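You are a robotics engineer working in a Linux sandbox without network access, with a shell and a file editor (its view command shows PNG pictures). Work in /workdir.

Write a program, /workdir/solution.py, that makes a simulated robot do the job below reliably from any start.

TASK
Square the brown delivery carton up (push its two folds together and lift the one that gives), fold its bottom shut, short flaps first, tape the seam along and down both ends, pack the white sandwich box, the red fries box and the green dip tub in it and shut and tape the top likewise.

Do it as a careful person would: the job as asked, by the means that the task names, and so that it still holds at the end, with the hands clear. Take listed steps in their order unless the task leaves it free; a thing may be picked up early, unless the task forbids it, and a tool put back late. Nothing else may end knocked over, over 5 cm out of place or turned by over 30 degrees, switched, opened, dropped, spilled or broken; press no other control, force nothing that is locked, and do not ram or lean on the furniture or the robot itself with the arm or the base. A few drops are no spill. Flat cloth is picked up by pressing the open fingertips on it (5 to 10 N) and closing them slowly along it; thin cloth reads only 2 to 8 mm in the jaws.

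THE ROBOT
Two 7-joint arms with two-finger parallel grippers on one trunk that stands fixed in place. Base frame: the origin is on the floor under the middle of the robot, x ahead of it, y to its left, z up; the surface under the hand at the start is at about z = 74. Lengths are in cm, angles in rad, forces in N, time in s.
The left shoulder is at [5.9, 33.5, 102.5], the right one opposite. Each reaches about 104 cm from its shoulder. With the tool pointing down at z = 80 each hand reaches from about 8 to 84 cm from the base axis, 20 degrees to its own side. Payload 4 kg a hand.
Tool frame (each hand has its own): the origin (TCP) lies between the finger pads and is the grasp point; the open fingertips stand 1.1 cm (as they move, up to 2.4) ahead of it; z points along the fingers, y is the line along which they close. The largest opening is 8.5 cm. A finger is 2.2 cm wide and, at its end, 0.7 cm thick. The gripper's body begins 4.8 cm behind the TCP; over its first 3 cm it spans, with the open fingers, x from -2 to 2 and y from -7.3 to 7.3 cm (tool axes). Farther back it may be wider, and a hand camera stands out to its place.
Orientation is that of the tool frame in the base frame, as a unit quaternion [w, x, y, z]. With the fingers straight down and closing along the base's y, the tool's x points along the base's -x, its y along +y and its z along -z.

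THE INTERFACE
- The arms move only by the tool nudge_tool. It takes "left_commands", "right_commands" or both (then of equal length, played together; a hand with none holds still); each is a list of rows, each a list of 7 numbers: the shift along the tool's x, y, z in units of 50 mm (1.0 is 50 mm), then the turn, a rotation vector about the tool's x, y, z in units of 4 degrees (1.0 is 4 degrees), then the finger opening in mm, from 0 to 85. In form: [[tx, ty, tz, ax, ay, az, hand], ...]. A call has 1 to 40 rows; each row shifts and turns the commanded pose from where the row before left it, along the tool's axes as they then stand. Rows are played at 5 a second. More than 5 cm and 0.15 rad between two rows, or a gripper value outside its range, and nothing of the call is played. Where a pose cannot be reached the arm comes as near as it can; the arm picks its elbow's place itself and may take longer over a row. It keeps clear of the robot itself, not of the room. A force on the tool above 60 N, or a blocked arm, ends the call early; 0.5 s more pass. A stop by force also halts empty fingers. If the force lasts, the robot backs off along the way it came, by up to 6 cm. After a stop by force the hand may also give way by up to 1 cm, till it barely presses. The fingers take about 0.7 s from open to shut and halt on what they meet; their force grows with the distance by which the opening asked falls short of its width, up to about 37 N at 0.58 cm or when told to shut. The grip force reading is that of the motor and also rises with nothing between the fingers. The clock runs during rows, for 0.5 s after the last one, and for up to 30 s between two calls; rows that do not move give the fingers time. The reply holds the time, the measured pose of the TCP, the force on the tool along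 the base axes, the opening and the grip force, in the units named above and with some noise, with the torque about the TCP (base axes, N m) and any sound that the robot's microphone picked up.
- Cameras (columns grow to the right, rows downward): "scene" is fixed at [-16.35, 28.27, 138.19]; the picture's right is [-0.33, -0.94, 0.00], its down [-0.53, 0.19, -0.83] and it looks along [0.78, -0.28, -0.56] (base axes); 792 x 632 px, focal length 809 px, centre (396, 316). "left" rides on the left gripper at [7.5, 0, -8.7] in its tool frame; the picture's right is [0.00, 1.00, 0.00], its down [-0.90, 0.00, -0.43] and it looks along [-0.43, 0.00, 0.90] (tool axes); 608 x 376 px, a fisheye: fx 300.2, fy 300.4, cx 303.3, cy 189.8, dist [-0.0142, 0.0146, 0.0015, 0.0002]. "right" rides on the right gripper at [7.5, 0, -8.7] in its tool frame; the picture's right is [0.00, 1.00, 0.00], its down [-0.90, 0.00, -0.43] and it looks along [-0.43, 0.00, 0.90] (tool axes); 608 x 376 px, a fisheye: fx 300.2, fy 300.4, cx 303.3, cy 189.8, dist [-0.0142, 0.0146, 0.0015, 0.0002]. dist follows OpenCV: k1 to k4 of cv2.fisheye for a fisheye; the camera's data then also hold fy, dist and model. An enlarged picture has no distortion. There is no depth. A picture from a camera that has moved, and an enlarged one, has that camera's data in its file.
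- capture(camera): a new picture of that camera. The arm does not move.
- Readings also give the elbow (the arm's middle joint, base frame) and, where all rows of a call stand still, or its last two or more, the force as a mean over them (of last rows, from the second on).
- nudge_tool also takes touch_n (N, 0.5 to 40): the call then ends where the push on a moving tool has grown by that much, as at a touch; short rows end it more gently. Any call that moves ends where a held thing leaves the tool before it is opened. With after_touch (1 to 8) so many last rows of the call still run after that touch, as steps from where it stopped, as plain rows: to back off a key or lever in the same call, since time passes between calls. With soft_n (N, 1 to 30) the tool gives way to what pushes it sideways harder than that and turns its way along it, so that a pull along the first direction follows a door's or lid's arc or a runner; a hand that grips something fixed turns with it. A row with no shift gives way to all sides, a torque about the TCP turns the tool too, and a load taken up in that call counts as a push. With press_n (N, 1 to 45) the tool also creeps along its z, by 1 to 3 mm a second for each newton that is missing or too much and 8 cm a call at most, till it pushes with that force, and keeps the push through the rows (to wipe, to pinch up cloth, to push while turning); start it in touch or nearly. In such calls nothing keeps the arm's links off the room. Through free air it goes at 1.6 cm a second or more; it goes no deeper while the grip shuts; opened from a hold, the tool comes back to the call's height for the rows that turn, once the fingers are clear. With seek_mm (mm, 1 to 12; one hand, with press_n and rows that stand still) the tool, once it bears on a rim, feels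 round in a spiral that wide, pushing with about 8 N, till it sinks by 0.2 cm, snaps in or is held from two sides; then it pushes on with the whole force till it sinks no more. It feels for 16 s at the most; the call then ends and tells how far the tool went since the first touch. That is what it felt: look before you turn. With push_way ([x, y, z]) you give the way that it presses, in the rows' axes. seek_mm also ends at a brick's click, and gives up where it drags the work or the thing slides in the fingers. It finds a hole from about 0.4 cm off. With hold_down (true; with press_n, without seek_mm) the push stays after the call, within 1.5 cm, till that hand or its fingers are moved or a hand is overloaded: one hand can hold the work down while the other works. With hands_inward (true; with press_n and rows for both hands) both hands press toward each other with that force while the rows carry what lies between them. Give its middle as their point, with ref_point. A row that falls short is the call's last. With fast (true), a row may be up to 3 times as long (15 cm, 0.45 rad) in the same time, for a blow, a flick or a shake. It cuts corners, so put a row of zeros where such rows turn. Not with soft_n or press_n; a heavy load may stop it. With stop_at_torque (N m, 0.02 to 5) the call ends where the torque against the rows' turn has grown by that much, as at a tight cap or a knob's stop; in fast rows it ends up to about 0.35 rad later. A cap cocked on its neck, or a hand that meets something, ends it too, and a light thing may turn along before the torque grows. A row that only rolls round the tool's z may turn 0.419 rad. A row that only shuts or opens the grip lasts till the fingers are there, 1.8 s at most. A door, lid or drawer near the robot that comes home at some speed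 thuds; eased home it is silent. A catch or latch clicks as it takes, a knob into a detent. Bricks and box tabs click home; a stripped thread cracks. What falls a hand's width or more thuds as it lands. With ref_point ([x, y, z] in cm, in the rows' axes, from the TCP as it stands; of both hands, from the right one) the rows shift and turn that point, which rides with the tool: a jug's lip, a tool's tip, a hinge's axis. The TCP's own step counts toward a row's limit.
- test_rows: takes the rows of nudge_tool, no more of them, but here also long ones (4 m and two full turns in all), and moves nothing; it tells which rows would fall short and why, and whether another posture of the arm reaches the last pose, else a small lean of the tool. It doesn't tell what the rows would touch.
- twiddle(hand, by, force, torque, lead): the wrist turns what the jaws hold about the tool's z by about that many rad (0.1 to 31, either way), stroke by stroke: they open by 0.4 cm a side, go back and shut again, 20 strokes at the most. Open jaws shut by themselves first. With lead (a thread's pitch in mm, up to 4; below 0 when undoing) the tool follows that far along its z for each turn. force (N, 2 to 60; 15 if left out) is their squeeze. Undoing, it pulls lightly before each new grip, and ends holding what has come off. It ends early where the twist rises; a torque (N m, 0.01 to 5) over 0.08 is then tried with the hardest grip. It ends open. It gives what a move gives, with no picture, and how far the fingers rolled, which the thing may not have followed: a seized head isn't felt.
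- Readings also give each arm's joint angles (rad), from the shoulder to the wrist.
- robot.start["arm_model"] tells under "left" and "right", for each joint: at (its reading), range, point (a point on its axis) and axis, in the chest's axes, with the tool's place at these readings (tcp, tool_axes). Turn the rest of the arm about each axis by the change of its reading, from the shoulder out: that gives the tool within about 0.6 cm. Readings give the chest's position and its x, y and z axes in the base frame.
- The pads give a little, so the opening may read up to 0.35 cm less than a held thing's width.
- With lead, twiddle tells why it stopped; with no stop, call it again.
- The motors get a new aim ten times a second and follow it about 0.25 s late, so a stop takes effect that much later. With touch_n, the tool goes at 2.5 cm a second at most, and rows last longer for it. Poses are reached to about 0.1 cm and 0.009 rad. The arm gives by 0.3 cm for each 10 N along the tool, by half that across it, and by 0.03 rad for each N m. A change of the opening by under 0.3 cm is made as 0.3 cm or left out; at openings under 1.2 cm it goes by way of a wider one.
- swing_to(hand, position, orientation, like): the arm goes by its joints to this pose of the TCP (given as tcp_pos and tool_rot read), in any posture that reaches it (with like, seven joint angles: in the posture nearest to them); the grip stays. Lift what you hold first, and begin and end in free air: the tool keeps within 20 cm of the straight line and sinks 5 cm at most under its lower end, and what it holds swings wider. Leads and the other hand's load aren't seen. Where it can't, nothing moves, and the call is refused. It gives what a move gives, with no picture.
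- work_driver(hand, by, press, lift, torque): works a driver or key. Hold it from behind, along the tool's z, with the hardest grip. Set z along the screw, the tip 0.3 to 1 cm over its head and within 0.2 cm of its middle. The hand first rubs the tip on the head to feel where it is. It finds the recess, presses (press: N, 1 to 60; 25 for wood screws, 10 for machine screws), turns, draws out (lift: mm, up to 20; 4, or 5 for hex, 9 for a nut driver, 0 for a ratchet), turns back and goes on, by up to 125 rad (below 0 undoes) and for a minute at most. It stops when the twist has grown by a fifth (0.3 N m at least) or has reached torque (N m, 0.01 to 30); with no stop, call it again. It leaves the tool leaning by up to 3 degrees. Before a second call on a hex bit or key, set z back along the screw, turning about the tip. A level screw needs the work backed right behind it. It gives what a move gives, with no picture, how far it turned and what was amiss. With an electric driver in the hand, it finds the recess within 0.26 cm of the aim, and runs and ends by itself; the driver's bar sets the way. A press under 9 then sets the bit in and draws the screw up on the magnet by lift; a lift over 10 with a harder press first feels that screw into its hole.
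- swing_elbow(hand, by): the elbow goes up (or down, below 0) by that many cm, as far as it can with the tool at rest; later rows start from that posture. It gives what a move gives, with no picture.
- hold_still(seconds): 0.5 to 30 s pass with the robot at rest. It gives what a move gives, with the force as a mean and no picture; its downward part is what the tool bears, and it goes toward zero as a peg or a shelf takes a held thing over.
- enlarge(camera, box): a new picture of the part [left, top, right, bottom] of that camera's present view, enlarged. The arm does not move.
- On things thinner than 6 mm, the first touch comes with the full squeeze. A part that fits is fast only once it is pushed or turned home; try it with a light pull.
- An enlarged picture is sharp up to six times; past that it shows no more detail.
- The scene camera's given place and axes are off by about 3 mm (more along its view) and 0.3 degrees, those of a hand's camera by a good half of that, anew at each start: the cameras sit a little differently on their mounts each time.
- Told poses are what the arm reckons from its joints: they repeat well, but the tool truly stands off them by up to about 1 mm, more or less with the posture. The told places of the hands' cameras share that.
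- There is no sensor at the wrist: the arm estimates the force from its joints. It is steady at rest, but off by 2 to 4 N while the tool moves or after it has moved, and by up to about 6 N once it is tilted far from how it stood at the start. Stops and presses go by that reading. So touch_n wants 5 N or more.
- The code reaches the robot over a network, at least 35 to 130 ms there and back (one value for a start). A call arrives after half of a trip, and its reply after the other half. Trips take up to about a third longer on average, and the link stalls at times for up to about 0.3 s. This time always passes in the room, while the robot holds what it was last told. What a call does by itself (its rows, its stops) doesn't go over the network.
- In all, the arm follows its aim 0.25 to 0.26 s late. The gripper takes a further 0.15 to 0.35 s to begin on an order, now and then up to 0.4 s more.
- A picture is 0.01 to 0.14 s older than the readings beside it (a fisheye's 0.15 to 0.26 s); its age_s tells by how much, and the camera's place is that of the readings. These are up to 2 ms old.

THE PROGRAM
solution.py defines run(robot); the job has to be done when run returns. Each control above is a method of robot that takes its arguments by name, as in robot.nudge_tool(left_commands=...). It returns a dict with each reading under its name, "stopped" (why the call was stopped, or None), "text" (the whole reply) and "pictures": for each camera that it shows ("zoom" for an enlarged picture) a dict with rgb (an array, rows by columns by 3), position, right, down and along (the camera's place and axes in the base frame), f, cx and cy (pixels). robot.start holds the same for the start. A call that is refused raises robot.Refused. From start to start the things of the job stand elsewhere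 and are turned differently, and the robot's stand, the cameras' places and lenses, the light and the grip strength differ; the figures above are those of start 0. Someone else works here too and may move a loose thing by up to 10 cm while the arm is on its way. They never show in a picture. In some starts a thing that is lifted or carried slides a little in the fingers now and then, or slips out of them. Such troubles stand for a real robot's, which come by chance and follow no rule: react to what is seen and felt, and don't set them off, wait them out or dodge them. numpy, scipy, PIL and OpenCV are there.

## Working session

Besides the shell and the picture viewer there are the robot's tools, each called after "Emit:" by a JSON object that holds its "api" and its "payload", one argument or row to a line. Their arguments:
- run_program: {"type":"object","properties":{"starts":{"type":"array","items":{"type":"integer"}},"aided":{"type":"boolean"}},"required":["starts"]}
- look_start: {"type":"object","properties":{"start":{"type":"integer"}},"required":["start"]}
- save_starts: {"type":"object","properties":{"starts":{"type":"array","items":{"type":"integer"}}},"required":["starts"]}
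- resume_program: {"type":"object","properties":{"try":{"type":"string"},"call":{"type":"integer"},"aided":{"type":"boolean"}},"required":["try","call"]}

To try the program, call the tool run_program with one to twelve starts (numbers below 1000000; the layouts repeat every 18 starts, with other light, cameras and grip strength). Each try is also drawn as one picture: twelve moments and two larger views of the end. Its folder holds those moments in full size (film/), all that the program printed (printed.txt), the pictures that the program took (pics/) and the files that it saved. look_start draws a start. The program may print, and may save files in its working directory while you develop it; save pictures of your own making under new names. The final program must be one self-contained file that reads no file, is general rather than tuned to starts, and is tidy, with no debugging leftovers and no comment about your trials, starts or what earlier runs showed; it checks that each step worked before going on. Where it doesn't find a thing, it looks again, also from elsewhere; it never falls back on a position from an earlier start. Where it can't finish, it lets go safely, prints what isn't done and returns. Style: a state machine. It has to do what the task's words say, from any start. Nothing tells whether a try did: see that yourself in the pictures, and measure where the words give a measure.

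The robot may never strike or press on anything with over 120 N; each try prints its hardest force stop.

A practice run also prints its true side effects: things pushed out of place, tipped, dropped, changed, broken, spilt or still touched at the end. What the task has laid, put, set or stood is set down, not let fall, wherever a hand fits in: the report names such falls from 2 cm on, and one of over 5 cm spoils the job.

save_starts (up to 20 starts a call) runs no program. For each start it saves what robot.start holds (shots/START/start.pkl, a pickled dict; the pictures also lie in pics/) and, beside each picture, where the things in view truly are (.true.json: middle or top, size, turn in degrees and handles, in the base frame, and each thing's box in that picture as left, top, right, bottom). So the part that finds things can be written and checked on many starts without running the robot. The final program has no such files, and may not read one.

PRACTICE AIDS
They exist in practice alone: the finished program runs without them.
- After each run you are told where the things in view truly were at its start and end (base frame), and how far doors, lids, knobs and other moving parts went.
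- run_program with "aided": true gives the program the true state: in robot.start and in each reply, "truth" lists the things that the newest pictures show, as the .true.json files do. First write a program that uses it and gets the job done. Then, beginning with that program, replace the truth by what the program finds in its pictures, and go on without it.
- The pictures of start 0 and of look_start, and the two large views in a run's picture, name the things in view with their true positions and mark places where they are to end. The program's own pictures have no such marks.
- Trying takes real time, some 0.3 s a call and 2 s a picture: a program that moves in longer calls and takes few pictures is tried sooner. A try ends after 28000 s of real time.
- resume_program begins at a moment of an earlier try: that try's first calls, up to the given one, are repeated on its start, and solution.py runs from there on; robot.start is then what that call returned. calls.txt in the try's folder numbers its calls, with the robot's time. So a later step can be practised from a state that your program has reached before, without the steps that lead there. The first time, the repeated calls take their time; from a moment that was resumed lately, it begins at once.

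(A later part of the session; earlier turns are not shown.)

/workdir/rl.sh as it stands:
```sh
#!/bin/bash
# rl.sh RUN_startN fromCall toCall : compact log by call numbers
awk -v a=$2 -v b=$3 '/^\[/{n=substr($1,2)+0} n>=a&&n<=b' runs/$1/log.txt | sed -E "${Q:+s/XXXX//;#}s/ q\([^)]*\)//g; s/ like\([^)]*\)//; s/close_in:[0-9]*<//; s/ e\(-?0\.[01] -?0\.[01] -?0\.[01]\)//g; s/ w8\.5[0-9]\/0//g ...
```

```bash
cd /workdir; ./rl.sh 050_start291 0 80 | cut -c1-150 | grep -v "square:2[89]"
```

```text
   survey {'carton': ('(60.9 1.2)', -45), 'tape gun': ('(93.0 -34.8)', 53), 'fries box': ('(39.2 25.3)', 43), 'dip tub': ('(32.9 31.1)', -126), 'sandw
>> square at call 3
   see likeliest  (0, 2, 0, 0, 0)  3.1s
>> make_room at call 3
[4] 22s stand_by:206<make_room:242 swing_to |r p(17.5 -5.5 26.2) e(22.3 11.8 -3.3) F(-1 2 2)  d(-0.1 -0.1) 1 t0
[5] 24s stand_by:206<make_room:242 |r p(17.5 -5.5 26.2) F(-1 2 2)
[6] 29s find_carton:210 swing_to |l p(5.4 -15.4 41.6) e(33.3 -24.1 7.3) F(-0 -1 1)
[7] 34s find_carton:210 swing_to |l p(-11.2 0.1 12.8) e(-16.6 15.5 -28.7) F(1 -1 2)
[8] 36s find_carton:210 |l p(-11.2 0.1 12.8) F(1 -1 2)
   see carton  (60.6 1.5) -45 err(-0.3 0.1) -0.6 (0.98 1.00 146973.60) 1.2s
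[12] 39s make_room:245 |l p(-11.1 0.1 4.9) e(-0.3 -0.0 -7.9) F(-0 -1 2)  d(0.3 -0.1) 1 t0
[13] 42s make_room:246 |l p(-11.1 0.1 3.4) e(0.0 0.0 -1.5) F(-1 -1 4) STOP stopped in row 11 (left hand): the force on the tool changed by as much as 
[14] 44s make_room:247 |l p(-7.7 0.1 3.4) e(3.5 -0.0 0.0) F(-3 -1 5)
[15] 49s find_carton:210 |l p(-9.2 0.1 12.9) e(-1.6 -0.1 9.5) F(1 -0 2)
   see carton  (61.9 0.2) -45 err(1.6 0.1) -0.6 (0.99 1.00 145711.60) 1.2s
>> square at call 18
   see likeliest  (0, 2, 0, 0, 0)  4.8s
>> make_room at call 18
[19] 59s stand_by:206<make_room:242 |r p(16.8 -6.2 26.2) e(0.8 -0.7 0.1) F(-1 2 1)  d(-1.6 -0.1) 1 t0
[20] 62s find_carton:210 |l p(-11.1 0.1 12.9) F(1 -1 2)
   see carton  (61.9 0.2) -45 err(1.6 0.1) -0.6 (0.99 1.00 143662.20) 1.1s
[24] 66s make_room:245 |l p(-11.2 0.1 4.8) e(-0.1 -0.1 -8.1) F(-1 -1 3)
[25] 68s make_room:246 |l p(-11.2 0.1 3.3) e(-0.1 0.0 -1.5) F(-2 -1 4) STOP stopped in row 11 (left hand): the force on the tool changed by as much as
[26] 71s make_room:247 |l p(-7.8 0.1 3.4) e(3.4 -0.0 0.1) F(-3 -1 4)
[27] 75s find_carton:210 |l p(-9.2 0.1 12.9) e(-1.5 0.0 9.5) F(-0 0 3)
   see carton  (63.4 -1.1) -45 err(3.6 0.1) -0.8 (0.99 1.00 144212.80) 1.3s
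>> square at call 30
   see likeliest  (0, 2, 0, 0, 0)  3.5s
[31] 86s square:279 |l p(-14.3 0.1 12.7) e(-3.1 0.1 -0.1) F(0 -0 2) |r p(31.3 -0.7 13.3) e(16.5 5.5 -13.0) F(-0 1 2)  d(-3.6 -0.2) 1 t0
   see carton  (63.5 -1.3) -45 err(-0.1 -0.0) 0.2 (0.98 1.00 173634.60) 1.0s
>> check_square at call 47
   see likeliest  (0, 90, 0, 0, 0)  2.9s
>> draw_in at call 51
[52] 141s draw_in:304 |l p(-28.9 1.9 21.2) e(-5.9 4.2 0.1) F(1 -1 2) |r p(15.3 -0.9 21.2) e(8.4 12.7 -5.0) F(-0 1 1)  d(0.7 -0.1) -0 t0
[53] 145s draw_in:305 |r p(3.5 -0.7 14.9) e(-11.8 0.2 -6.3) F(1 0 2)  d(0.1 -0.1) -0 t0
[54] 153s draw_in:307 |r p(15.1 -0.8 21.3) e(0.2 0.0 6.4) F(1 2 -0)  d(2.8 -0.1) 2 t0
>> check_square at call 54
   see likeliest  (0, 90, 0, 0, 0)  3.4s
>> turn at call 58
[59] 167s carry:347 |r p(19.4 -1.1 13.9) e(7.6 7.7 -12.3) F(-0 0 2)  d(0.7 -0.1) 0 t0
[60] 169s carry:347 swing_to |l p(-23.1 15.4 21.7) e(-3.8 12.7 0.4) F(0 -2 3)
[61] 174s carry:347 swing_to |l p(-22.4 12.9 14.5) e(0.7 -2.5 -7.3) F(0 -1 4)
[62] 176s carry:347 swing_to |l p(-19.4 -0.8 13.3) e(3.0 -13.7 -1.1) F(-0 -1 3)
[63] 178s carry:347 |l p(-19.4 -0.8 13.4) F(-0 -2 3) w6.04/0
   see carton  (67.1 -4.8) -42 err(-0.3 -0.0) 1.1 (0.98 0.78 133669.20) 3.5s
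[67] 183s carry:350<turn:315 |l p(-16.3 -0.8 9.3) e(3.3 -0.3 -4.0) F(-1 -1 4) w6.04/0 |r p(16.6 -1.0 10.0) e(-2.6 0.2 -3.9) F(-0 1 1)  d(0.5 -0.0) -0 
[68] 186s carry:351<turn:315 |l p(-14.2 -0.8 9.4) e(2.2 -0.0 0.0) F(-10 -3 5) w6.08/2 |r p(14.6 -1.2 10.1) e(-1.9 -0.2 0.0) F(8 2 1)  d(0.3 -0.1) -1 t
[69] 192s carry:355<turn:315 |l p(-8.8 -3.2 15.6) e(5.0 -2.4 6.2) F(-5 2 1) w6.04/0 |r p(17.5 -14.8 16.3) e(3.4 -13.8 6.3) F(5 -0 -0)  d(4.2 -9.2) -22
[70] 194s carry:356<turn:315 |l p(-8.8 -3.1 14.7) e(-0.2 0.1 -0.9) F(-5 2 6) w6.08/1 |r p(17.5 -14.9 15.2) e(0.5 -0.3 -1.1) F(5 -0 2)  d(4.3 -9.2) -22
[71] 195s carry:357<turn:315 |l p(-10.1 -2.7 14.5) e(-1.5 0.5 0.0) F(1 -1 2) w6.04/0 |r p(18.5 -15.1 15.2) e(1.5 -0.6 -0.0) F(-1 2 1)  d(4.1 -9.1) -21
[72] 197s carry:358<turn:315 |l p(-13.8 -1.2 18.4) e(-3.9 1.5 3.9) F(1 -1 -1) w6.04/0 |r p(22.2 -16.6 19.0) e(3.8 -1.5 3.8) F(-1 2 2)
   see likeliest  (1, 90, 0, 0, 0)  1.7s
>> fold_short at call 75
```

```bash
cd /workdir && ./build.sh && wc -l solution.py && python -c "import ast;ast.parse(open('solution.py').read())" && ls runs | tail -20 && cat build.sh
```

```text
2029 lines
2029 solution.py
043_start285
043_start286
044_start284
045_start284
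046_start284
047_start284
048_start290
048_start291
048_start292
048_start293
048_start294
048_start295
048_start296
048_start297
048_start298
048_start299
048_start300
048_start301
049_start291
050_start291
#!/bin/bash
# build.sh            -> final solution.py
# build.sh stub|log [extra.py] [025_start4:123 ...] [stop=inspect,pack] -> with dev hook (resumable at these state entries)
cd /workdir
python3 - "$@" <<'P'
import sys,glob,json,pickle
a=sys.argv[1:]
parts=[open(f).read().rstrip('\n') for f in sorted(glob.glob('src/*.py'))]
s='\n\n\n'.join(parts)+'\n'
if a:
    am=pickle.load(open('shots/0/start.pkl','rb'))['arm_model']; res={}
    for x in a[1:]:
        if ':' in x:
            run,n=x.split(':'); T={l.split()[0]:float(l.split()[1]) for l in open(f'runs/{run}/calls.txt') if l[0].isdigit()}
            res[T[n]]=json.load(open(f'runs/{run}/states.json'))[n]
    stop=[y for x in a if x.startswith('stop=') for y in x[5:].split(',')]
    s+=f"STUB={a[0]=='stub'}\nRESUME={res}\nSTOP_AT={stop}\nARM_MODEL={am}\n"+open('dev/hook.py').read()
    for f in a[1:]:
        if f.endswith('.py'): s+=open(f).read()
open('solution.py','w').write(s); compile(s,'solution.py','exec'); print(len(s.splitlines()),'lines')
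P
```

```bash
cd /workdir && ls runs/048_start296 runs/048_start296/film && cat runs/048_start296/printed.txt && cat runs/048_start295/printed.txt && ls runs/048_start296/pics | wc -l
```

```text
runs/048_start296:
calls.txt
film
film.png
pics
printed.txt
solution.py

runs/048_start296/film:
00_0s.png
01_88s.png
02_169s.png
03_281s.png
04_460s.png
05_592s.png
06_684s.png
07_777s.png
08_913s.png
09_959s.png
10_1089s.png
11_1132s.png
inspect: the tape does not cover the seam and both ends
The carton is packed and taped.
inspect: the tape does not cover the seam and both ends
tape: the tape gun slipped out of the fingers
tape: the right arm does not get there
inspect: the tape does not cover the seam and both ends
return_gun: the tape gun slipped out of the fingers
slide_food: the sandwich box lies where no hand gets at it
pass_on: the sandwich box slipped out of the fingers
pass_on: the fingers do not get down beside the sandwich box
pass_on: the fingers do not get down beside the sandwich box
The carton is packed and taped.
258
```

```bash
cd /workdir && grep -n "def \|^class " solution.py | awk -F: '{printf "%s:%s\n",$1,$2}' | sed 's/(.*//' | tr -s ' ' | tr '\n' ';'
```

```text
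48:class Trouble;52:class Slip;55: def __init__;60:class OutOfReach;66:def vec;70:def unit;74:def cos_sin;78:def heading;82:def wrap;86:def rot;90:def turn_between;95:def aimed;102:def excess;106:def outside;112:class Pose;116: def on_table;120: def yaw;124: def wrist;127: def __matmul__;130: def inverse;133: def point;136: def local;139: def moved;142: def opened;145: def toward;149: def gap;154:def stretch;158:def within_reach;168:def chain;174:def placed;179:def hand_balls;188:def forearm_balls;195:def thing_balls;204:class Linkage;209: def __init__;216: def forward;226: def poses;229: def approach;239: def strain;250: def best_posture;261: def legs;270:def in_steps;283:def listed;287:class Arms;290: def __init__;299: def pose;303: def joints;306: def force;309: def width;312: def lag;316: def spread;320: def squeeze;324: def balls;329: def load;333: def settle;338: def wait;341: def move;362: def shift;365: def set_fingers;368: def grasp;377: def gripping;380: def travel;406: def _dense;409: def _risk;418: def _arc;424: def arc;430: def _swing;434: def corners;438: def risk;449: def _leg;466: def _check_loads;472: def _play;494:def prism;500:def block;505:def drum;511:def carton_model;550:def square;554:def filled;562:def colour_maps;584:class View;587: def __init__;607: def project;612: def sample;617: def tint;622: def outline;630: def score;634: def _balls;643:def refine;645: def score;665:def agreement;676:def search;698:def best_fit;700: def merit;708:def pale_oblongs;715: def mean;727:class Eyes;730: def __init__;734: def look;744: def find;761: def survey;772: def table_edge;788: def carton;791: def likeliest;797: def taped;808: def stance;817: def tails;828: def gun;831: def fallen_gun;844: def overturned_gun;848: def food;855: def tumbled_sandwich;870:def fingertips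;875:def pushing;880:def at_fold;885:def fold_posture;891:def at_folds;899:def at_walls;906:def least_tilt;911:def wall_tilt;915:def leaning;921:def turner;929:def pivot;935:def overreach;940:def at_short_flap;949:def on_short_flaps;955:def at_long_flap;963:def on_long_flaps;969:def beside_seam;975:def holding;980:def watching;987:def overlooking;992:def parked;997:def taping;1003:def gun_grip;1008:def upending;1012: def low;1016: def way;1020: def cost;1027:def gun_skew;1032:def gun_rest;1034: def cost;1043:def face_down;1047:def on_edge;1051:def spun;1057:def overturning;1069:def hindrance;1076:def poke;1083:def toppling;1090:def turning;1101:def taking;1109:def gun_turn;1122:def sliding;1134:def food_grip;1139:def over;1144:def key_poses;1158:class Bench;1163: def __init__;1169: def room;1174: def off_board;1177: def leaflet;1183: def squaring_shift;1194: def work_place;1199: def at;1202: def tightest;1224: def spot;1231:def crowded;1237:def berths;1243: def berth;1254:def awkwardness;1270:def jostling;1279:def choose_grip;1303:class Roller;1306: def __init__;1311: def load;1314: def overloaded;1317: def land;1328: def roll;1339: def lift;1344:class Job;1350: def __init__;1360: def run;1372: def recover;1404: def deck;1407: def room;1414: def clearance;1422: def lead;1428: def rise;1435: def back_off;1447: def close_in;1460: def look_around;1469: def slide;1474: def gap;1501: def stand_by;1508: def find_carton;1513: def watch;1517: def looks_like;1524: def survey;1539: def make_room;1553: def square;1561: def slid;1565: def hands;1575: def ahead;1594: def check_square;1601: def draw_in;1612: def turn;1624: def carry;1630: def hands;1642: def go;1661: def locate_carton;1663: def find;1670: def put_right;1680: def fold_short;1684: def flaps;1702: def fold_long;1708: def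 flap;1735: def fetch_gun;1738: def way;1754: def lower;1759: def take_handle;1766: def fallen_gun;1770: def locate_gun;1779: def lift_gun;1781: def way;1791: def slide_gun;1795: def push_gun;1808: def overturn_gun;1810: def way;1825: def gun_upright;1828: def roller;1832: def tape;1861: def cut_tape;1870: def return_gun;1881: def inspect;1898: def grip;1901: def pack;1910: def put_in;1926: def locate_food;1939: def pass_on;1945: def spot;1956: def slide_food;1962: def pick;1966: def grip;1973: def way;1992: def set_down;2003: def put_back;2009: def release;2015: def finish;2019: def give_up;2027:def run;
```

```bash
cd /workdir && sed -n 727,868p solution.py && sed -n 1825,1900p solution.py
```

```text
class Eyes:
    """Finds the things in the three cameras' pictures."""

    def __init__(self, robot, arms):
        self.robot, self.arms = robot, arms
        self.views, self.taken = {}, None

    def look(self):
        """The views of the moment. A camera behind the tape gun shows nothing else."""
        if self.taken is not self.arms.reading:
            self.views, self.taken = {}, self.arms.reading
        cameras = [name for name in ('scene', *HANDS) if self.arms.carrying.get(name) != GUN]
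        for name in cameras:
            if name not in self.views:
                self.views[name] = View(self.robot.capture(camera=name)['pictures'][name], self.arms)
        return [self.views[name] for name in cameras]

    def find(self, model, middle, radius, yaws, spacing, guess=None, least=0.68, fewest=150):
        """Where a model fits in all pictures or at least in one, or None; a guess that fits well saves the search."""
        views = self.look()
        if guess:
            pose = best_fit(views, model, [guess])
            inner, rim, pixels = agreement(views, model, pose)
            if inner > 0.85 and rim > 0.8 and pixels > 1000:
                return pose
        starts = search(views, model, middle, radius, yaws, spacing) + [guess] * bool(guess)
        if starts:
            pose = best_fit(views, model, starts)
            for witnesses in (views, *([view] for view in views)):
                inner, rim, pixels = agreement(witnesses, model, pose)
                if inner > least and rim > 0.65 and pixels > fewest:
                    return pose
        return None

    def survey(self):
        """All the things that are in view."""
        middle, found = vec(65, -10, TABLE), {}
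        found[CARTON] = self.find(carton_model(Shape(LYING, FLAT)), middle, 45, np.arange(-150, 10, 10), 2.5)
        found[GUN] = self.find(MODELS[GUN], middle + GUN_HEIGHT * Z, 70, np.arange(-80, 120, 10), 1.2)
        found[FRIES] = self.find(MODELS[FRIES], middle + BOARD * Z, 70, np.arange(0, 180, 20), 1.2)
        if found[FRIES]:
            found[TUB] = self.find(MODELS[TUB], found[FRIES].p, 20, [0], 1.2)
            found[SANDWICH] = self.find(MODELS[SANDWICH], found[FRIES].p, 16, np.arange(0, 180, 20), 1.2)
        return {name: pose for name, pose in found.items() if pose}

    def table_edge(self, flat):
        """The table's near edge, as a pose whose y leads onto the table."""
        views = self.look()
        depths = np.arange(-32, -9, 0.25)
        strip = np.stack(np.meshgrid(np.arange(-40.0, 40), depths, [0.0]), -1)[:, :, 0]
        options = []
        for turn in range(-24, 25):
            frame, steps = flat @ Pose(0 * X, rot(Z, turn)), 0
            for view in views:
                seen = np.abs(view.sample(view.maps['brown'], frame.point(strip))) > 0.99
                values = view.sample(view.shade, frame.point(strip))
                steps = steps + (np.clip(values[6:] - values[:-6], -0.4, 0.6) * seen[6:] * seen[:-6]).sum(1)
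            steps = np.convolve(steps, np.ones(5), 'same')
            options.append((steps.max(), frame @ Pose(depths[steps.argmax() + 3] * Y, np.eye(3))))
        return max(options, key=lambda option: option[0])[1]

    def carton(self, guess, shape):
        return self.find(carton_model(shape), guess.p, 14, guess.yaw + np.arange(-30, 31, 10), 2.0, guess)

    def likeliest(self, box, shapes):
        views = self.look()
        fits = {shape: refine(views, carton_model(shape), box, 2.0, 0.1) for shape in shapes}
        shape = max(shapes, key=lambda shape: fits[shape][1])
        return shape, fits[shape][0]

    def taped(self, box, deck):
        """Whether a strip that is more orange than the card runs along the seam and down both ends."""
        stations = [(-HALF_LENGTH, -3), (-HALF_LENGTH, -1.5), *((x, 0) for x in range(-10, 11, 4)), (HALF_LENGTH, -1.5), (HALF_LENGTH, -3)]
        points = np.array([[vec(x, y, deck + z) for y in (-1.2, 1.2, -4.5, 4.5)] for x, z in stations])
        seen = np.zeros(len(stations), bool)
        for view, side in zip(self.look()[1:], (-1, 1)):
            tints = view.tint(box.point(points))
            contrast = tints[:, :2].mean(1) - tints[:, 2:].mean(1)
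            seen |= (side * points[:, 0, 0] > -HALF_LENGTH) & (contrast > (0.04, 0.1)).any(1)
        return seen.all()

    def stance(self, box, before):
        """The shape and place of the taped carton after a turn that may have failed or have let it roll aside."""
        views, options = self.look(), []
        for shape in (before, *map(Shape, range(before.turns + 1, UPRIGHT + 1))):
            place = max((box.moved(shift * box.R[:, 1]) for shift in np.linspace(-6, 6, 49)),
                        key=lambda place: sum(view.score(carton_model(shape), place) for view in views))
            options.append((self.tails(place, shape.turns) + 0.25 * (shape == before), shape, place))
        return max(options, key=lambda option: option[0])[1:]

    def tails(self, box, turns):
        """How plainly the ends of the bottom's tape show where they are after so many quarter turns."""
        stance, plainness = box @ Pose(MIDDLE[turns] * Z, rot(X, -90 * turns)), 0
        for view, side in zip(self.look()[1:], (-1, 1)):
            points = stance.point([[vec(side * HALF_LENGTH, y, z) for y in (-4.5, -3.5, -2.5) for z in across]
                                   for across in ((-1.5, -0.5, 0.5, 1.5), (-5.5, -4, 4, 5.5))])
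            tints, seen = view.tint(points).sum(2), view.sample(view.maps['brown'], points) > 0.5
            if seen.sum(1).min() > 2:
                plainness += np.median(tints[0, seen[0]]) - np.median(tints[1, seen[1]])
        return plainness

    def gun(self, guess):
        return self.find(MODELS[GUN], guess.p, 30, np.arange(0, 360, 10), 1.0, guess._replace(R=rot(Z, guess.yaw)))

    def fallen_gun(self, guess):
        """The gun in the stance that fits best, or else on its face."""
        best, seen = 0, None
        for stance in STANCES:
            model = {colour: [stance.point(solid) for solid in solids] for colour, solids in FALLEN.items()}
            place = self.find(model, vec(*guess.p[:2], TABLE), 30, np.arange(0, 360, 10), 1.0, least=0.55)
            if place:
                gun, hub = place @ stance, {'hub': MODELS[GUN]['hub']}
                score = sum(view.score(model, place) + (gun.local(view.camera.p)[2] > 3) * view.score(hub, gun) for view in self.look())
                if score / (20 + place.gap(guess)[0]) > best:
                    best, seen = score / (20 + place.gap(guess)[0]), gun
        return seen or self.overturned_gun(guess)

    def overturned_gun(self, guess):
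        seen = self.find(FACE_DOWN, guess.p, 30, np.arange(0, 360, 10), 1.0)
        return seen and seen @ Pose(0 * X, rot(X, 180)) @ Pose(-GUN_END, np.eye(3))

    def food(self, name, guess):
        if name == TUB:
            seen = self.find(MODELS[TUB], guess.p, 40, [0], 1.0, guess)
            return seen and seen._replace(R=guess.R)
        seen = self.find(MODELS[name], guess.p, 22, guess.yaw + np.arange(-90, 90, 15), 1.0, guess, fewest=600 if name == SANDWICH else 150)
        return self.tumbled_sandwich(guess) if name == SANDWICH and not seen else seen

    def tumbled_sandwich(self, guess):
        """The sandwich box with any long side up, by the four edges of that side."""
        views, (length, *sides), span = self.look(), SIZE[SANDWICH], np.arange(-120, 120) / 4
        grid = np.stack(np.meshgrid(span, span, [0.0]), -1)[:, :, 0]
        best, seen, distance = 0.53, None, np.linalg.norm(grid, axis=2)
        for (width, height), turn in product((sides, sides[::-1]), range(-90, 90, 3)):
            frame = Pose(guess.p, rot(Z, guess.yaw + turn))
            scores = pale_oblongs(views, frame.point(grid + height * Z), round(4 * length), round(4 * width)) * (distance < 23) - distance / 180
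            if scores.max() > best:
                best, seen = scores.max(), frame._replace(p=frame.point(grid.reshape(-1, 3)[scores.argmax()]))
        return seen


# ---------------------------------------------------------------- tool poses, in the carton's axes
    def gun_upright(self):
        return self.arms.carrying['right'] == GUN and (self.arms.aim['right'] @ self.arms.held['right'].inverse()).R[2, 2] < 0.5

    def roller(self, *spots):
        """The tool's poses for spots of the gun's roller: its x, the gun's lean, its height over the carton's top."""
        return [taping(x, self.deck + z, lean) @ self.arms.held['right'] for x, lean, z in spots]

    def tape(self):
        """Hold the long flaps shut and roll the tape up the right end, along the seam and down the left end."""
        arms, deck = self.arms, self.deck
        arms.move(right=upending(arms.aim['right'], self.box @ self.roller(self.COURSE[0])[0], self.room))
        self.find_carton(left=holding(deck))
        self.lead(step=2, left=[on_long_flaps(deck, 12), on_long_flaps(deck, 7)])
        self.lead(step=1, left=on_long_flaps(deck, 0))
        self.lead(step=0.4, hold=3, left=on_long_flaps(deck, -2.2))

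        self.lead(step=1.5, hold=2, right=self.roller((19, -32, -TAIL), (15.5, -32, -TAIL)))
        roller = Roller(self, vec(14.5, -32, -TAIL), -X)
        roller.roll(*[(0, 0, TAIL / 2 - 0.1)] * 2)
        roller.lift((1.5, 7, 0.4), (1.5, 22, 2.8), to=(11.4, 8, 2.6))
        roller = Roller(self, vec(11.4, 8, 2), -Z)
        roller.roll(*[(-2.8, 0, 0)] * 3)
        self.lead(step=0.7, left=on_long_flaps(deck, 2, 85))
        self.lead(left=[on_long_flaps(deck, 3, 0).moved(-3 * X), beside_seam(deck, 3)])
        self.lead(step=0.5, hold=3, left=[beside_seam(deck, 0), beside_seam(deck, -1.5)])
        roller.roll(*[(-3, 4, 0)] * 5)
        roller.lift((-0.4, 2, 1.3), (-3, 12, 1.1), to=(-15.2, 58, -1))
        roller = Roller(self, vec(-14.5, 58, -1), X)
        roller.roll(*[(0, 0, 0.5 - TAIL / 2)] * 2)
        self.cut_tape(roller.spot)

        self.shape, self.rolled = Shape(self.shape.turns, short=90, near=90, far=90), True
        self.lead(step=1, left=beside_seam(deck, 4))
        self.lead(left=beside_seam(deck, 8).moved(-10 * X))
        return self.return_gun

    def cut_tape(self, spot):
        """Lean the blade onto the tape, then take the gun back over the carton."""
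        for lean in (49, 45, 41, 37, 33):
            self.lead(turn=2, hold=2, right=self.roller((spot[0], lean, spot[2])))
            if self.arms.heard.endswith('snap'):
                break
        self.lead(step=0.7, right=self.roller((-16.5, lean, spot[2])))
        self.lead(right=self.roller((-17, 24, 4), (20, 0, 5)))

    def return_gun(self):
        arms = self.arms
        self.gun = gun_rest(self.gun_home)
        if self.gun_upright():
            lifted = within_reach('right', (self.gun @ gun_grip()).moved(4 * Z), LADEN)
            arms.move(right=upending(lifted, self.box @ self.roller(self.COURSE[0])[0], self.room)[::-1])
        self.set_down('right', self.gun, 4)
        if not self.eyes.gun(self.gun):
            raise Trouble('the tape gun is not lying in its place')
        return self.inspect

    def inspect(self):
        """See that the flaps are shut and that the tape runs along the seam and down both ends."""
        self.watch()
        turns = self.shape.turns
        shut = self.looks_like(Shape(turns, short=90, near=90, far=90), Shape(turns, short=77, near=38, far=38))
        self.rolled = False
        if not shut or not self.eyes.taped(self.box, self.deck):
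            raise Trouble('the tape does not cover the seam and both ends')
        self.taped.add(turns)
        if turns == UPRIGHT:
            return self.finish
        far = not all(self.grip('right', name, {name: place}, packing=True) for name, place in self.food.items())
        self.work = self.bench.work_place(UPRIGHT, self.food, far)
        return self.turn

    # ------------------------------------------------------------------------------------- packing

    def grip(self, hand, name, food, packing=False):
        return choose_grip(hand, name, food, self.box, self.room, packing)
```

View /workdir/runs/048_start296/film.png

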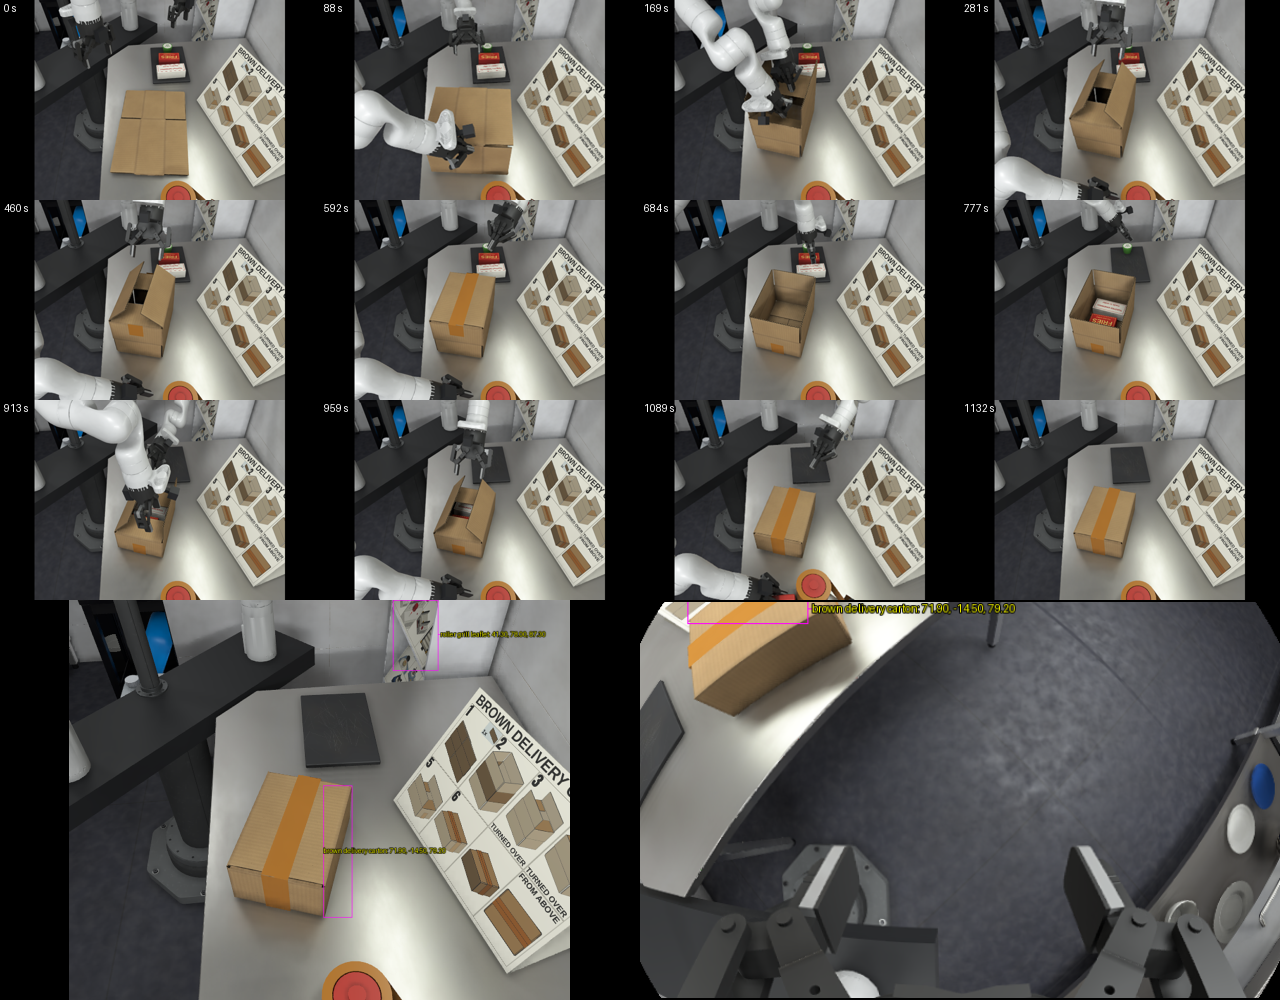

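```bash
cd /workdir && awk '$2>300 && $2<440' runs/048_start296/calls.txt | cut -c1-170 | grep -v capture | head -70; sed -n 1303,1342p solution.py
```

```text
117 301.3 s nudge_tool
120 304.8 s nudge_tool
121 307.4 s nudge_tool
122 309.8 s nudge_tool
123 312.2 s nudge_tool
124 313.6 s nudge_tool
125 314.7 s nudge_tool
126 315.9 s nudge_tool
127 317.1 s nudge_tool
128 318.3 s nudge_tool
129 319.4 s nudge_tool
130 320.6 s nudge_tool
131 321.8 s nudge_tool
132 323.0 s nudge_tool
133 324.1 s nudge_tool
134 326.3 s nudge_tool
135 328.3 s nudge_tool
136 334.5 s nudge_tool
137 335.9 s nudge_tool
138 337.0 s nudge_tool
139 339.2 s nudge_tool
140 340.4 s nudge_tool
141 342.6 s nudge_tool
142 343.7 s nudge_tool
143 345.9 s nudge_tool
144 347.1 s nudge_tool
145 348.9 s nudge_tool
146 351.0 s nudge_tool
147 354.0 s nudge_tool
148 356.8 s nudge_tool
149 359.5 s nudge_tool
150 360.7 s nudge_tool
151 363.5 s nudge_tool
152 366.4 s nudge_tool
153 367.6 s nudge_tool
154 370.4 s nudge_tool
155 371.5 s nudge_tool
156 377.5 s nudge_tool
157 378.9 s nudge_tool
158 380.1 s nudge_tool
159 381.3 s nudge_tool
160 382.5 s nudge_tool
161 383.6 s nudge_tool
162 384.8 s nudge_tool
163 386.0 s nudge_tool
164 387.7 s nudge_tool
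165 388.9 s nudge_tool
166 390.7 s nudge_tool
167 391.9 s nudge_tool
168 393.0 s nudge_tool
169 395.0 s nudge_tool
170 396.4 s nudge_tool
171 398.5 s nudge_tool
172 403.3 s nudge_tool
173 405.1 s nudge_tool
174 406.5 s nudge_tool
175 413.6 s nudge_tool
176 417.0 s nudge_tool
177 417.8 s nudge_tool
178 420.8 s nudge_tool
179 422.7 s nudge_tool
180 424.5 s nudge_tool
184 434.3 s nudge_tool
185 439.9 s swing_to
class Roller:
    """The tape gun's roller on one face of the carton. A spot is its x, the gun's lean and its height over the top."""

    def __init__(self, job, spot, push):
        self.job, self.spot, self.push = job, spot, push
        self.unloaded = job.arms.force('right')
        self.land()

    def load(self):
        return (self.unloaded - self.job.arms.force('right')) @ self.job.box.R @ self.push

    def overloaded(self):
        return self.load() > 14 or self.job.arms.width('right') > HANDLE + 0.12

    def land(self):
        """Go on toward the card till tape is heard to come off, or the roller bears on it."""
        for _ in range(14):
            self.job.lead(step=0.5, hold=2, right=self.job.roller(self.spot))
            if self.load() > 8 or self.overloaded():
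                return
            self.spot = self.spot + 0.25 * self.push
            if 'rip' in self.job.arms.heard:
                return
        raise Trouble('the roller does not meet the carton')

    def roll(self, *strokes):
        """Roll on by strokes, pressing just so hard that tape comes off in each."""
        for stroke in strokes:
            self.job.lead(step=0.6, hold=2, right=self.job.roller(self.spot, self.spot + stroke))
            self.spot = self.spot + stroke
            if self.overloaded():
                self.spot = self.spot - 0.2 * self.push
            elif 'rip' not in self.job.arms.heard:
                self.spot = self.spot + 0.25 * self.push
                self.land()

    def lift(self, *offsets, to):
        """Leave the face and go round the corner."""
        self.job.lead(step=0.7, turn=5, hold=2, right=self.job.roller(*(self.spot + offset for offset in offsets), to))
```

```bash
cd /workdir && cat > tmp/ends.py <<'E'
import sys,glob
from PIL import Image,ImageDraw
run=sys.argv[1]
ds=sorted(glob.glob(f'runs/{run}_start*'))
W,H=400,320
S=Image.new('RGB',(4*W,((len(ds)+3)//4)*H))
for i,d in enumerate(ds):
    f=sorted(glob.glob(d+'/film/*.png'))[-1]
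    im=Image.open(f).convert('RGB').resize((W,H)); ImageDraw.Draw(im).text((4,4),d[5:],fill=(255,255,0))
    S.paste(im,(i%4*W,i//4*H))
S.save('tmp/m.png')
E
python tmp/ends.py 048; ls runs/048_start296/pics | sed -n '88,110p' | tr '\n' ' '; ls runs/048_start296/pics | tail -8
```

```text
144_left.png 212_scene.json 212_scene.png 213_left.json 213_left.png 214_right.json 214_right.png 218_scene.json 218_scene.png 219_left.json 219_left.png 220_right.json 220_right.png 229_scene.json 229_scene.png 230_left.json 230_left.png 231_right.json 231_right.png 237_scene.json 237_scene.png 238_left.json 238_left.png 534_right.json
534_right.png
538_scene.json
538_scene.png
539_left.json
539_left.png
540_right.json
540_right.png
```

View /workdir/tmp/m.png

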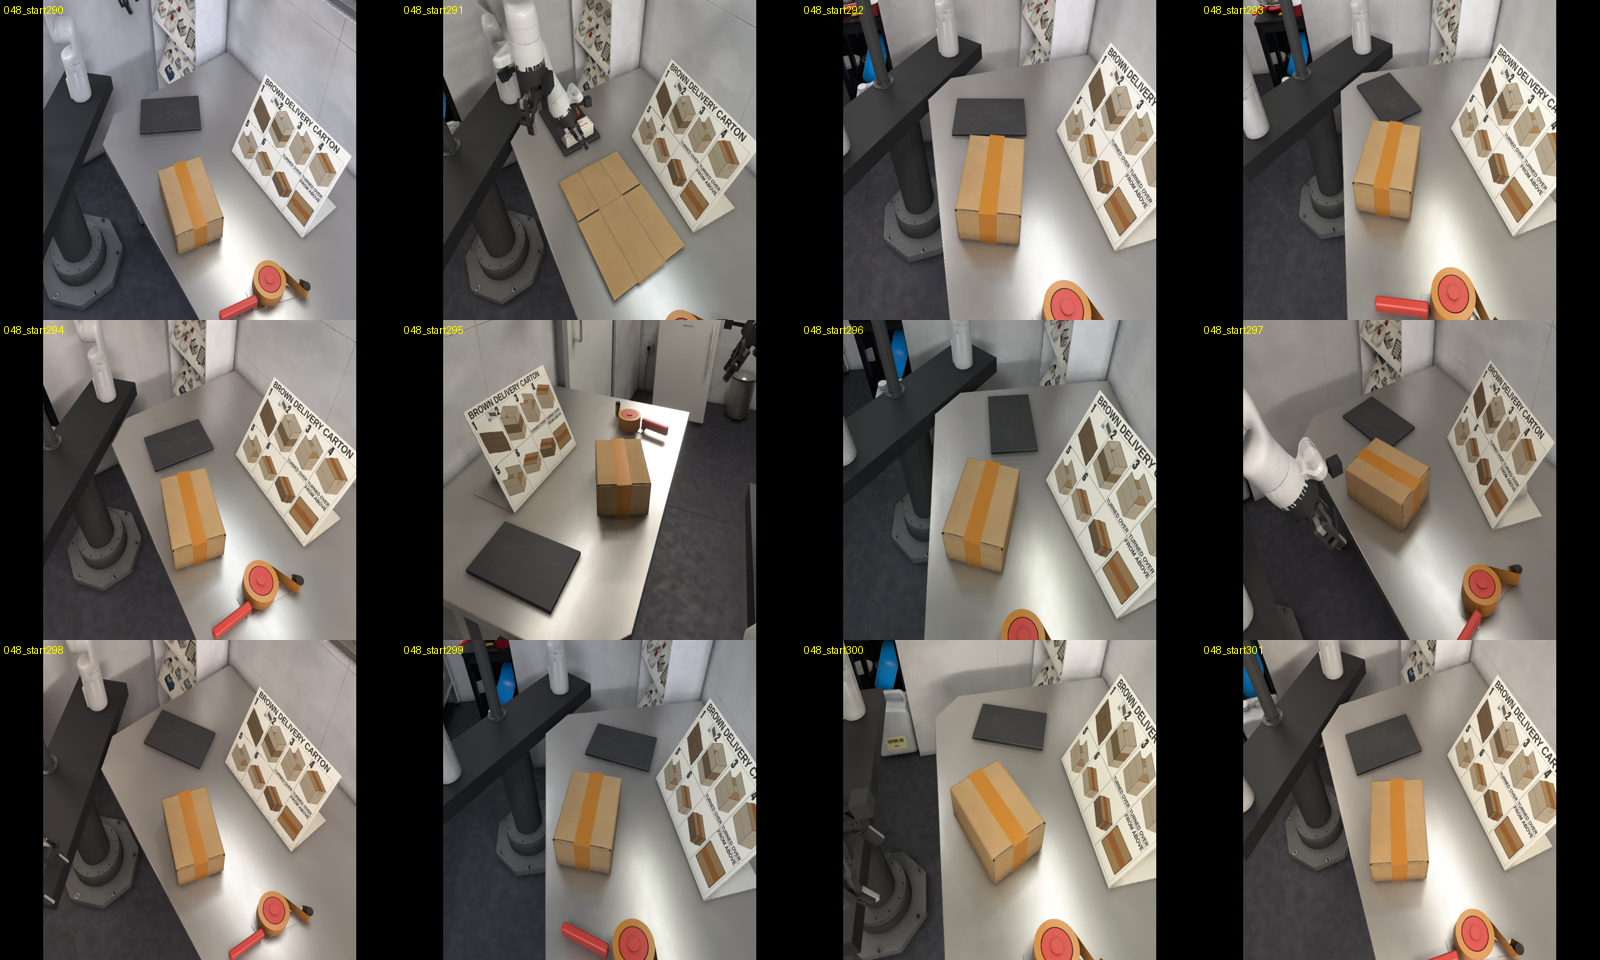

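```bash
cd /workdir && grep -n capture runs/048_start295/calls.txt | awk '{print $1,$2}' | cut -d: -f2 | awk 'NR%3==1' | tr '\n' ';'; echo; ls runs/048_start295/pics | grep scene.png | tr '\n' ' '; echo;  ls runs/048_start296/pics | grep scene.png | tr '\n' ' '; echo; grep capture runs/048_start296/calls.txt | awk '{print $1,$2}' | tr '\n' ';'
```

```text
1 0.1;10 38.8;18 71.9;42 133.1;50 151.5;59 168.1;68 191.0;80 228.3;86 239.9;99 272.6;103 278.7;114 302.6;126 328.3;134 348.8;209 492.1;215 507.7;226 529.0;237 552.7;243 575.1;251 594.7;270 633.1;276 647.7;287 670.1;356 824.5;361 842.6;372 865.0;378 881.2;386 898.3;396 915.5;400 921.0;411 939.3;419 949.8;426 976.2;439 998.6;444 1007.3;454 1024.2;460 1034.8;473 1055.3;478 1064.1;496 1110.0;500 1116.0;509 1134.8;517 1149.0;522 1161.9;539 1205.5;548 1223.7;556 1239.8;561 1249.8;570 1269.0;574 1273.9;582 1287.8;589 1305.7;601 1344.7;607 1355.6;620 1387.3;624 1392.4;635 1416.0;646 1437.7;654 1456.7;713 1575.7;721 1596.2;
000_scene.png 001_scene.png 013_scene.png 024_scene.png 056_scene.png 066_scene.png 076_scene.png 086_scene.png 100_scene.png 106_scene.png 121_scene.png 125_scene.png 137_scene.png 150_scene.png 159_scene.png 239_scene.png 245_scene.png 256_scene.png 267_scene.png 273_scene.png 281_scene.png 300_scene.png 306_scene.png 317_scene.png 325_scene.png 391_scene.png 396_scene.png 407_scene.png 413_scene.png 421_scene.png 431_scene.png 435_scene.png 446_scene.png 454_scene.png 461_scene.png 474_scene.png 479_scene.png 489_scene.png 495_scene.png 508_scene.png 513_scene.png 531_scene.png 535_scene.png 544_scene.png 552_scene.png 557_scene.png 574_scene.png 583_scene.png 591_scene.png 596_scene.png 605_scene.png 609_scene.png 617_scene.png 624_scene.png 636_scene.png 642_scene.png 655_scene.png 659_scene.png 670_scene.png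 681_scene.png 689_scene.png 748_scene.png 756_scene.png 
000_scene.png 001_scene.png 010_scene.png 033_scene.png 042_scene.png 050_scene.png 061_scene.png 072_scene.png 087_scene.png 094_scene.png 109_scene.png 113_scene.png 125_scene.png 134_scene.png 143_scene.png 212_scene.png 218_scene.png 229_scene.png 237_scene.png 295_scene.png 301_scene.png 307_scene.png 317_scene.png 321_scene.png 332_scene.png 341_scene.png 350_scene.png 358_scene.png 363_scene.png 372_scene.png 380_scene.png 388_scene.png 397_scene.png 405_scene.png 414_scene.png 426_scene.png 432_scene.png 445_scene.png 449_scene.png 460_scene.png 468_scene.png 476_scene.png 532_scene.png 538_scene.png 
1 0.1;2 0.6;3 0.9;8 38.8;9 39.1;10 39.4;25 81.2;26 81.6;27 81.9;32 102.4;33 102.8;34 103.1;38 118.9;39 119.3;40 119.6;47 138.4;48 138.8;49 139.1;56 159.7;57 160.1;58 160.4;68 196.8;69 197.2;70 197.5;74 207.8;75 208.2;76 208.5;87 237.2;88 237.6;89 237.8;91 242.9;92 243.3;93 243.6;102 266.0;103 266.3;104 266.6;110 281.3;111 281.7;112 281.9;118 301.3;119 301.7;181 424.6;182 424.9;183 425.2;187 442.0;188 442.4;189 442.6;198 460.2;199 460.5;200 460.8;206 479.5;207 479.9;260 591.8;261 592.1;262 592.4;266 610.4;267 610.7;268 611.0;272 624.7;273 625.0;274 625.2;282 641.4;283 641.7;284 642.0;286 646.8;287 647.1;288 647.4;297 665.7;298 666.1;299 666.3;306 684.4;307 684.7;308 685.0;315 701.0;316 701.3;317 701.5;323 714.5;324 714.9;325 715.1;328 726.3;329 726.6;330 726.9;337 742.8;338 743.1;339 743.3;345 760.1;346 760.4;347 760.7;353 777.1;354 777.5;355 777.7;362 795.8;363 796.2;364 796.4;370 811.9;371 812.3;372 812.5;379 832.2;380 832.5;381 832.7;391 871.8;392 872.1;393 872.4;397 882.5;398 882.8;399 883.0;410 912.8;411 913.1;412 913.3;414 918.0;415 918.3;416 918.6;425 942.6;426 943.0;427 943.3;433 959.1;434 959.4;435 959.6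;441 982.1;442 982.4;495 1096.0;496 1096.3;497 1096.5;501 1113.4;502 1113.8;503 1114.0;
```

```bash
cd /workdir && python - <<'E'
from PIL import Image,ImageDraw
rows=[('296',212),('295',239),('295',391),('295',756)]
import glob
S=Image.new('RGB',(470+2*608,376*4))
for i,(s,n) in enumerate(rows):
    d=f'runs/048_start{s}/pics/'
    S.paste(Image.open(d+f'{n:03d}_scene.png').resize((470,376)),(0,376*i))
    S.paste(Image.open(d+f'{n+1:03d}_left.png'),(470,376*i))
    S.paste(Image.open(d+f'{n+2:03d}_right.png'),(470+608,376*i))
S.save('tmp/m.png')
E
```

```text
(no output)
```

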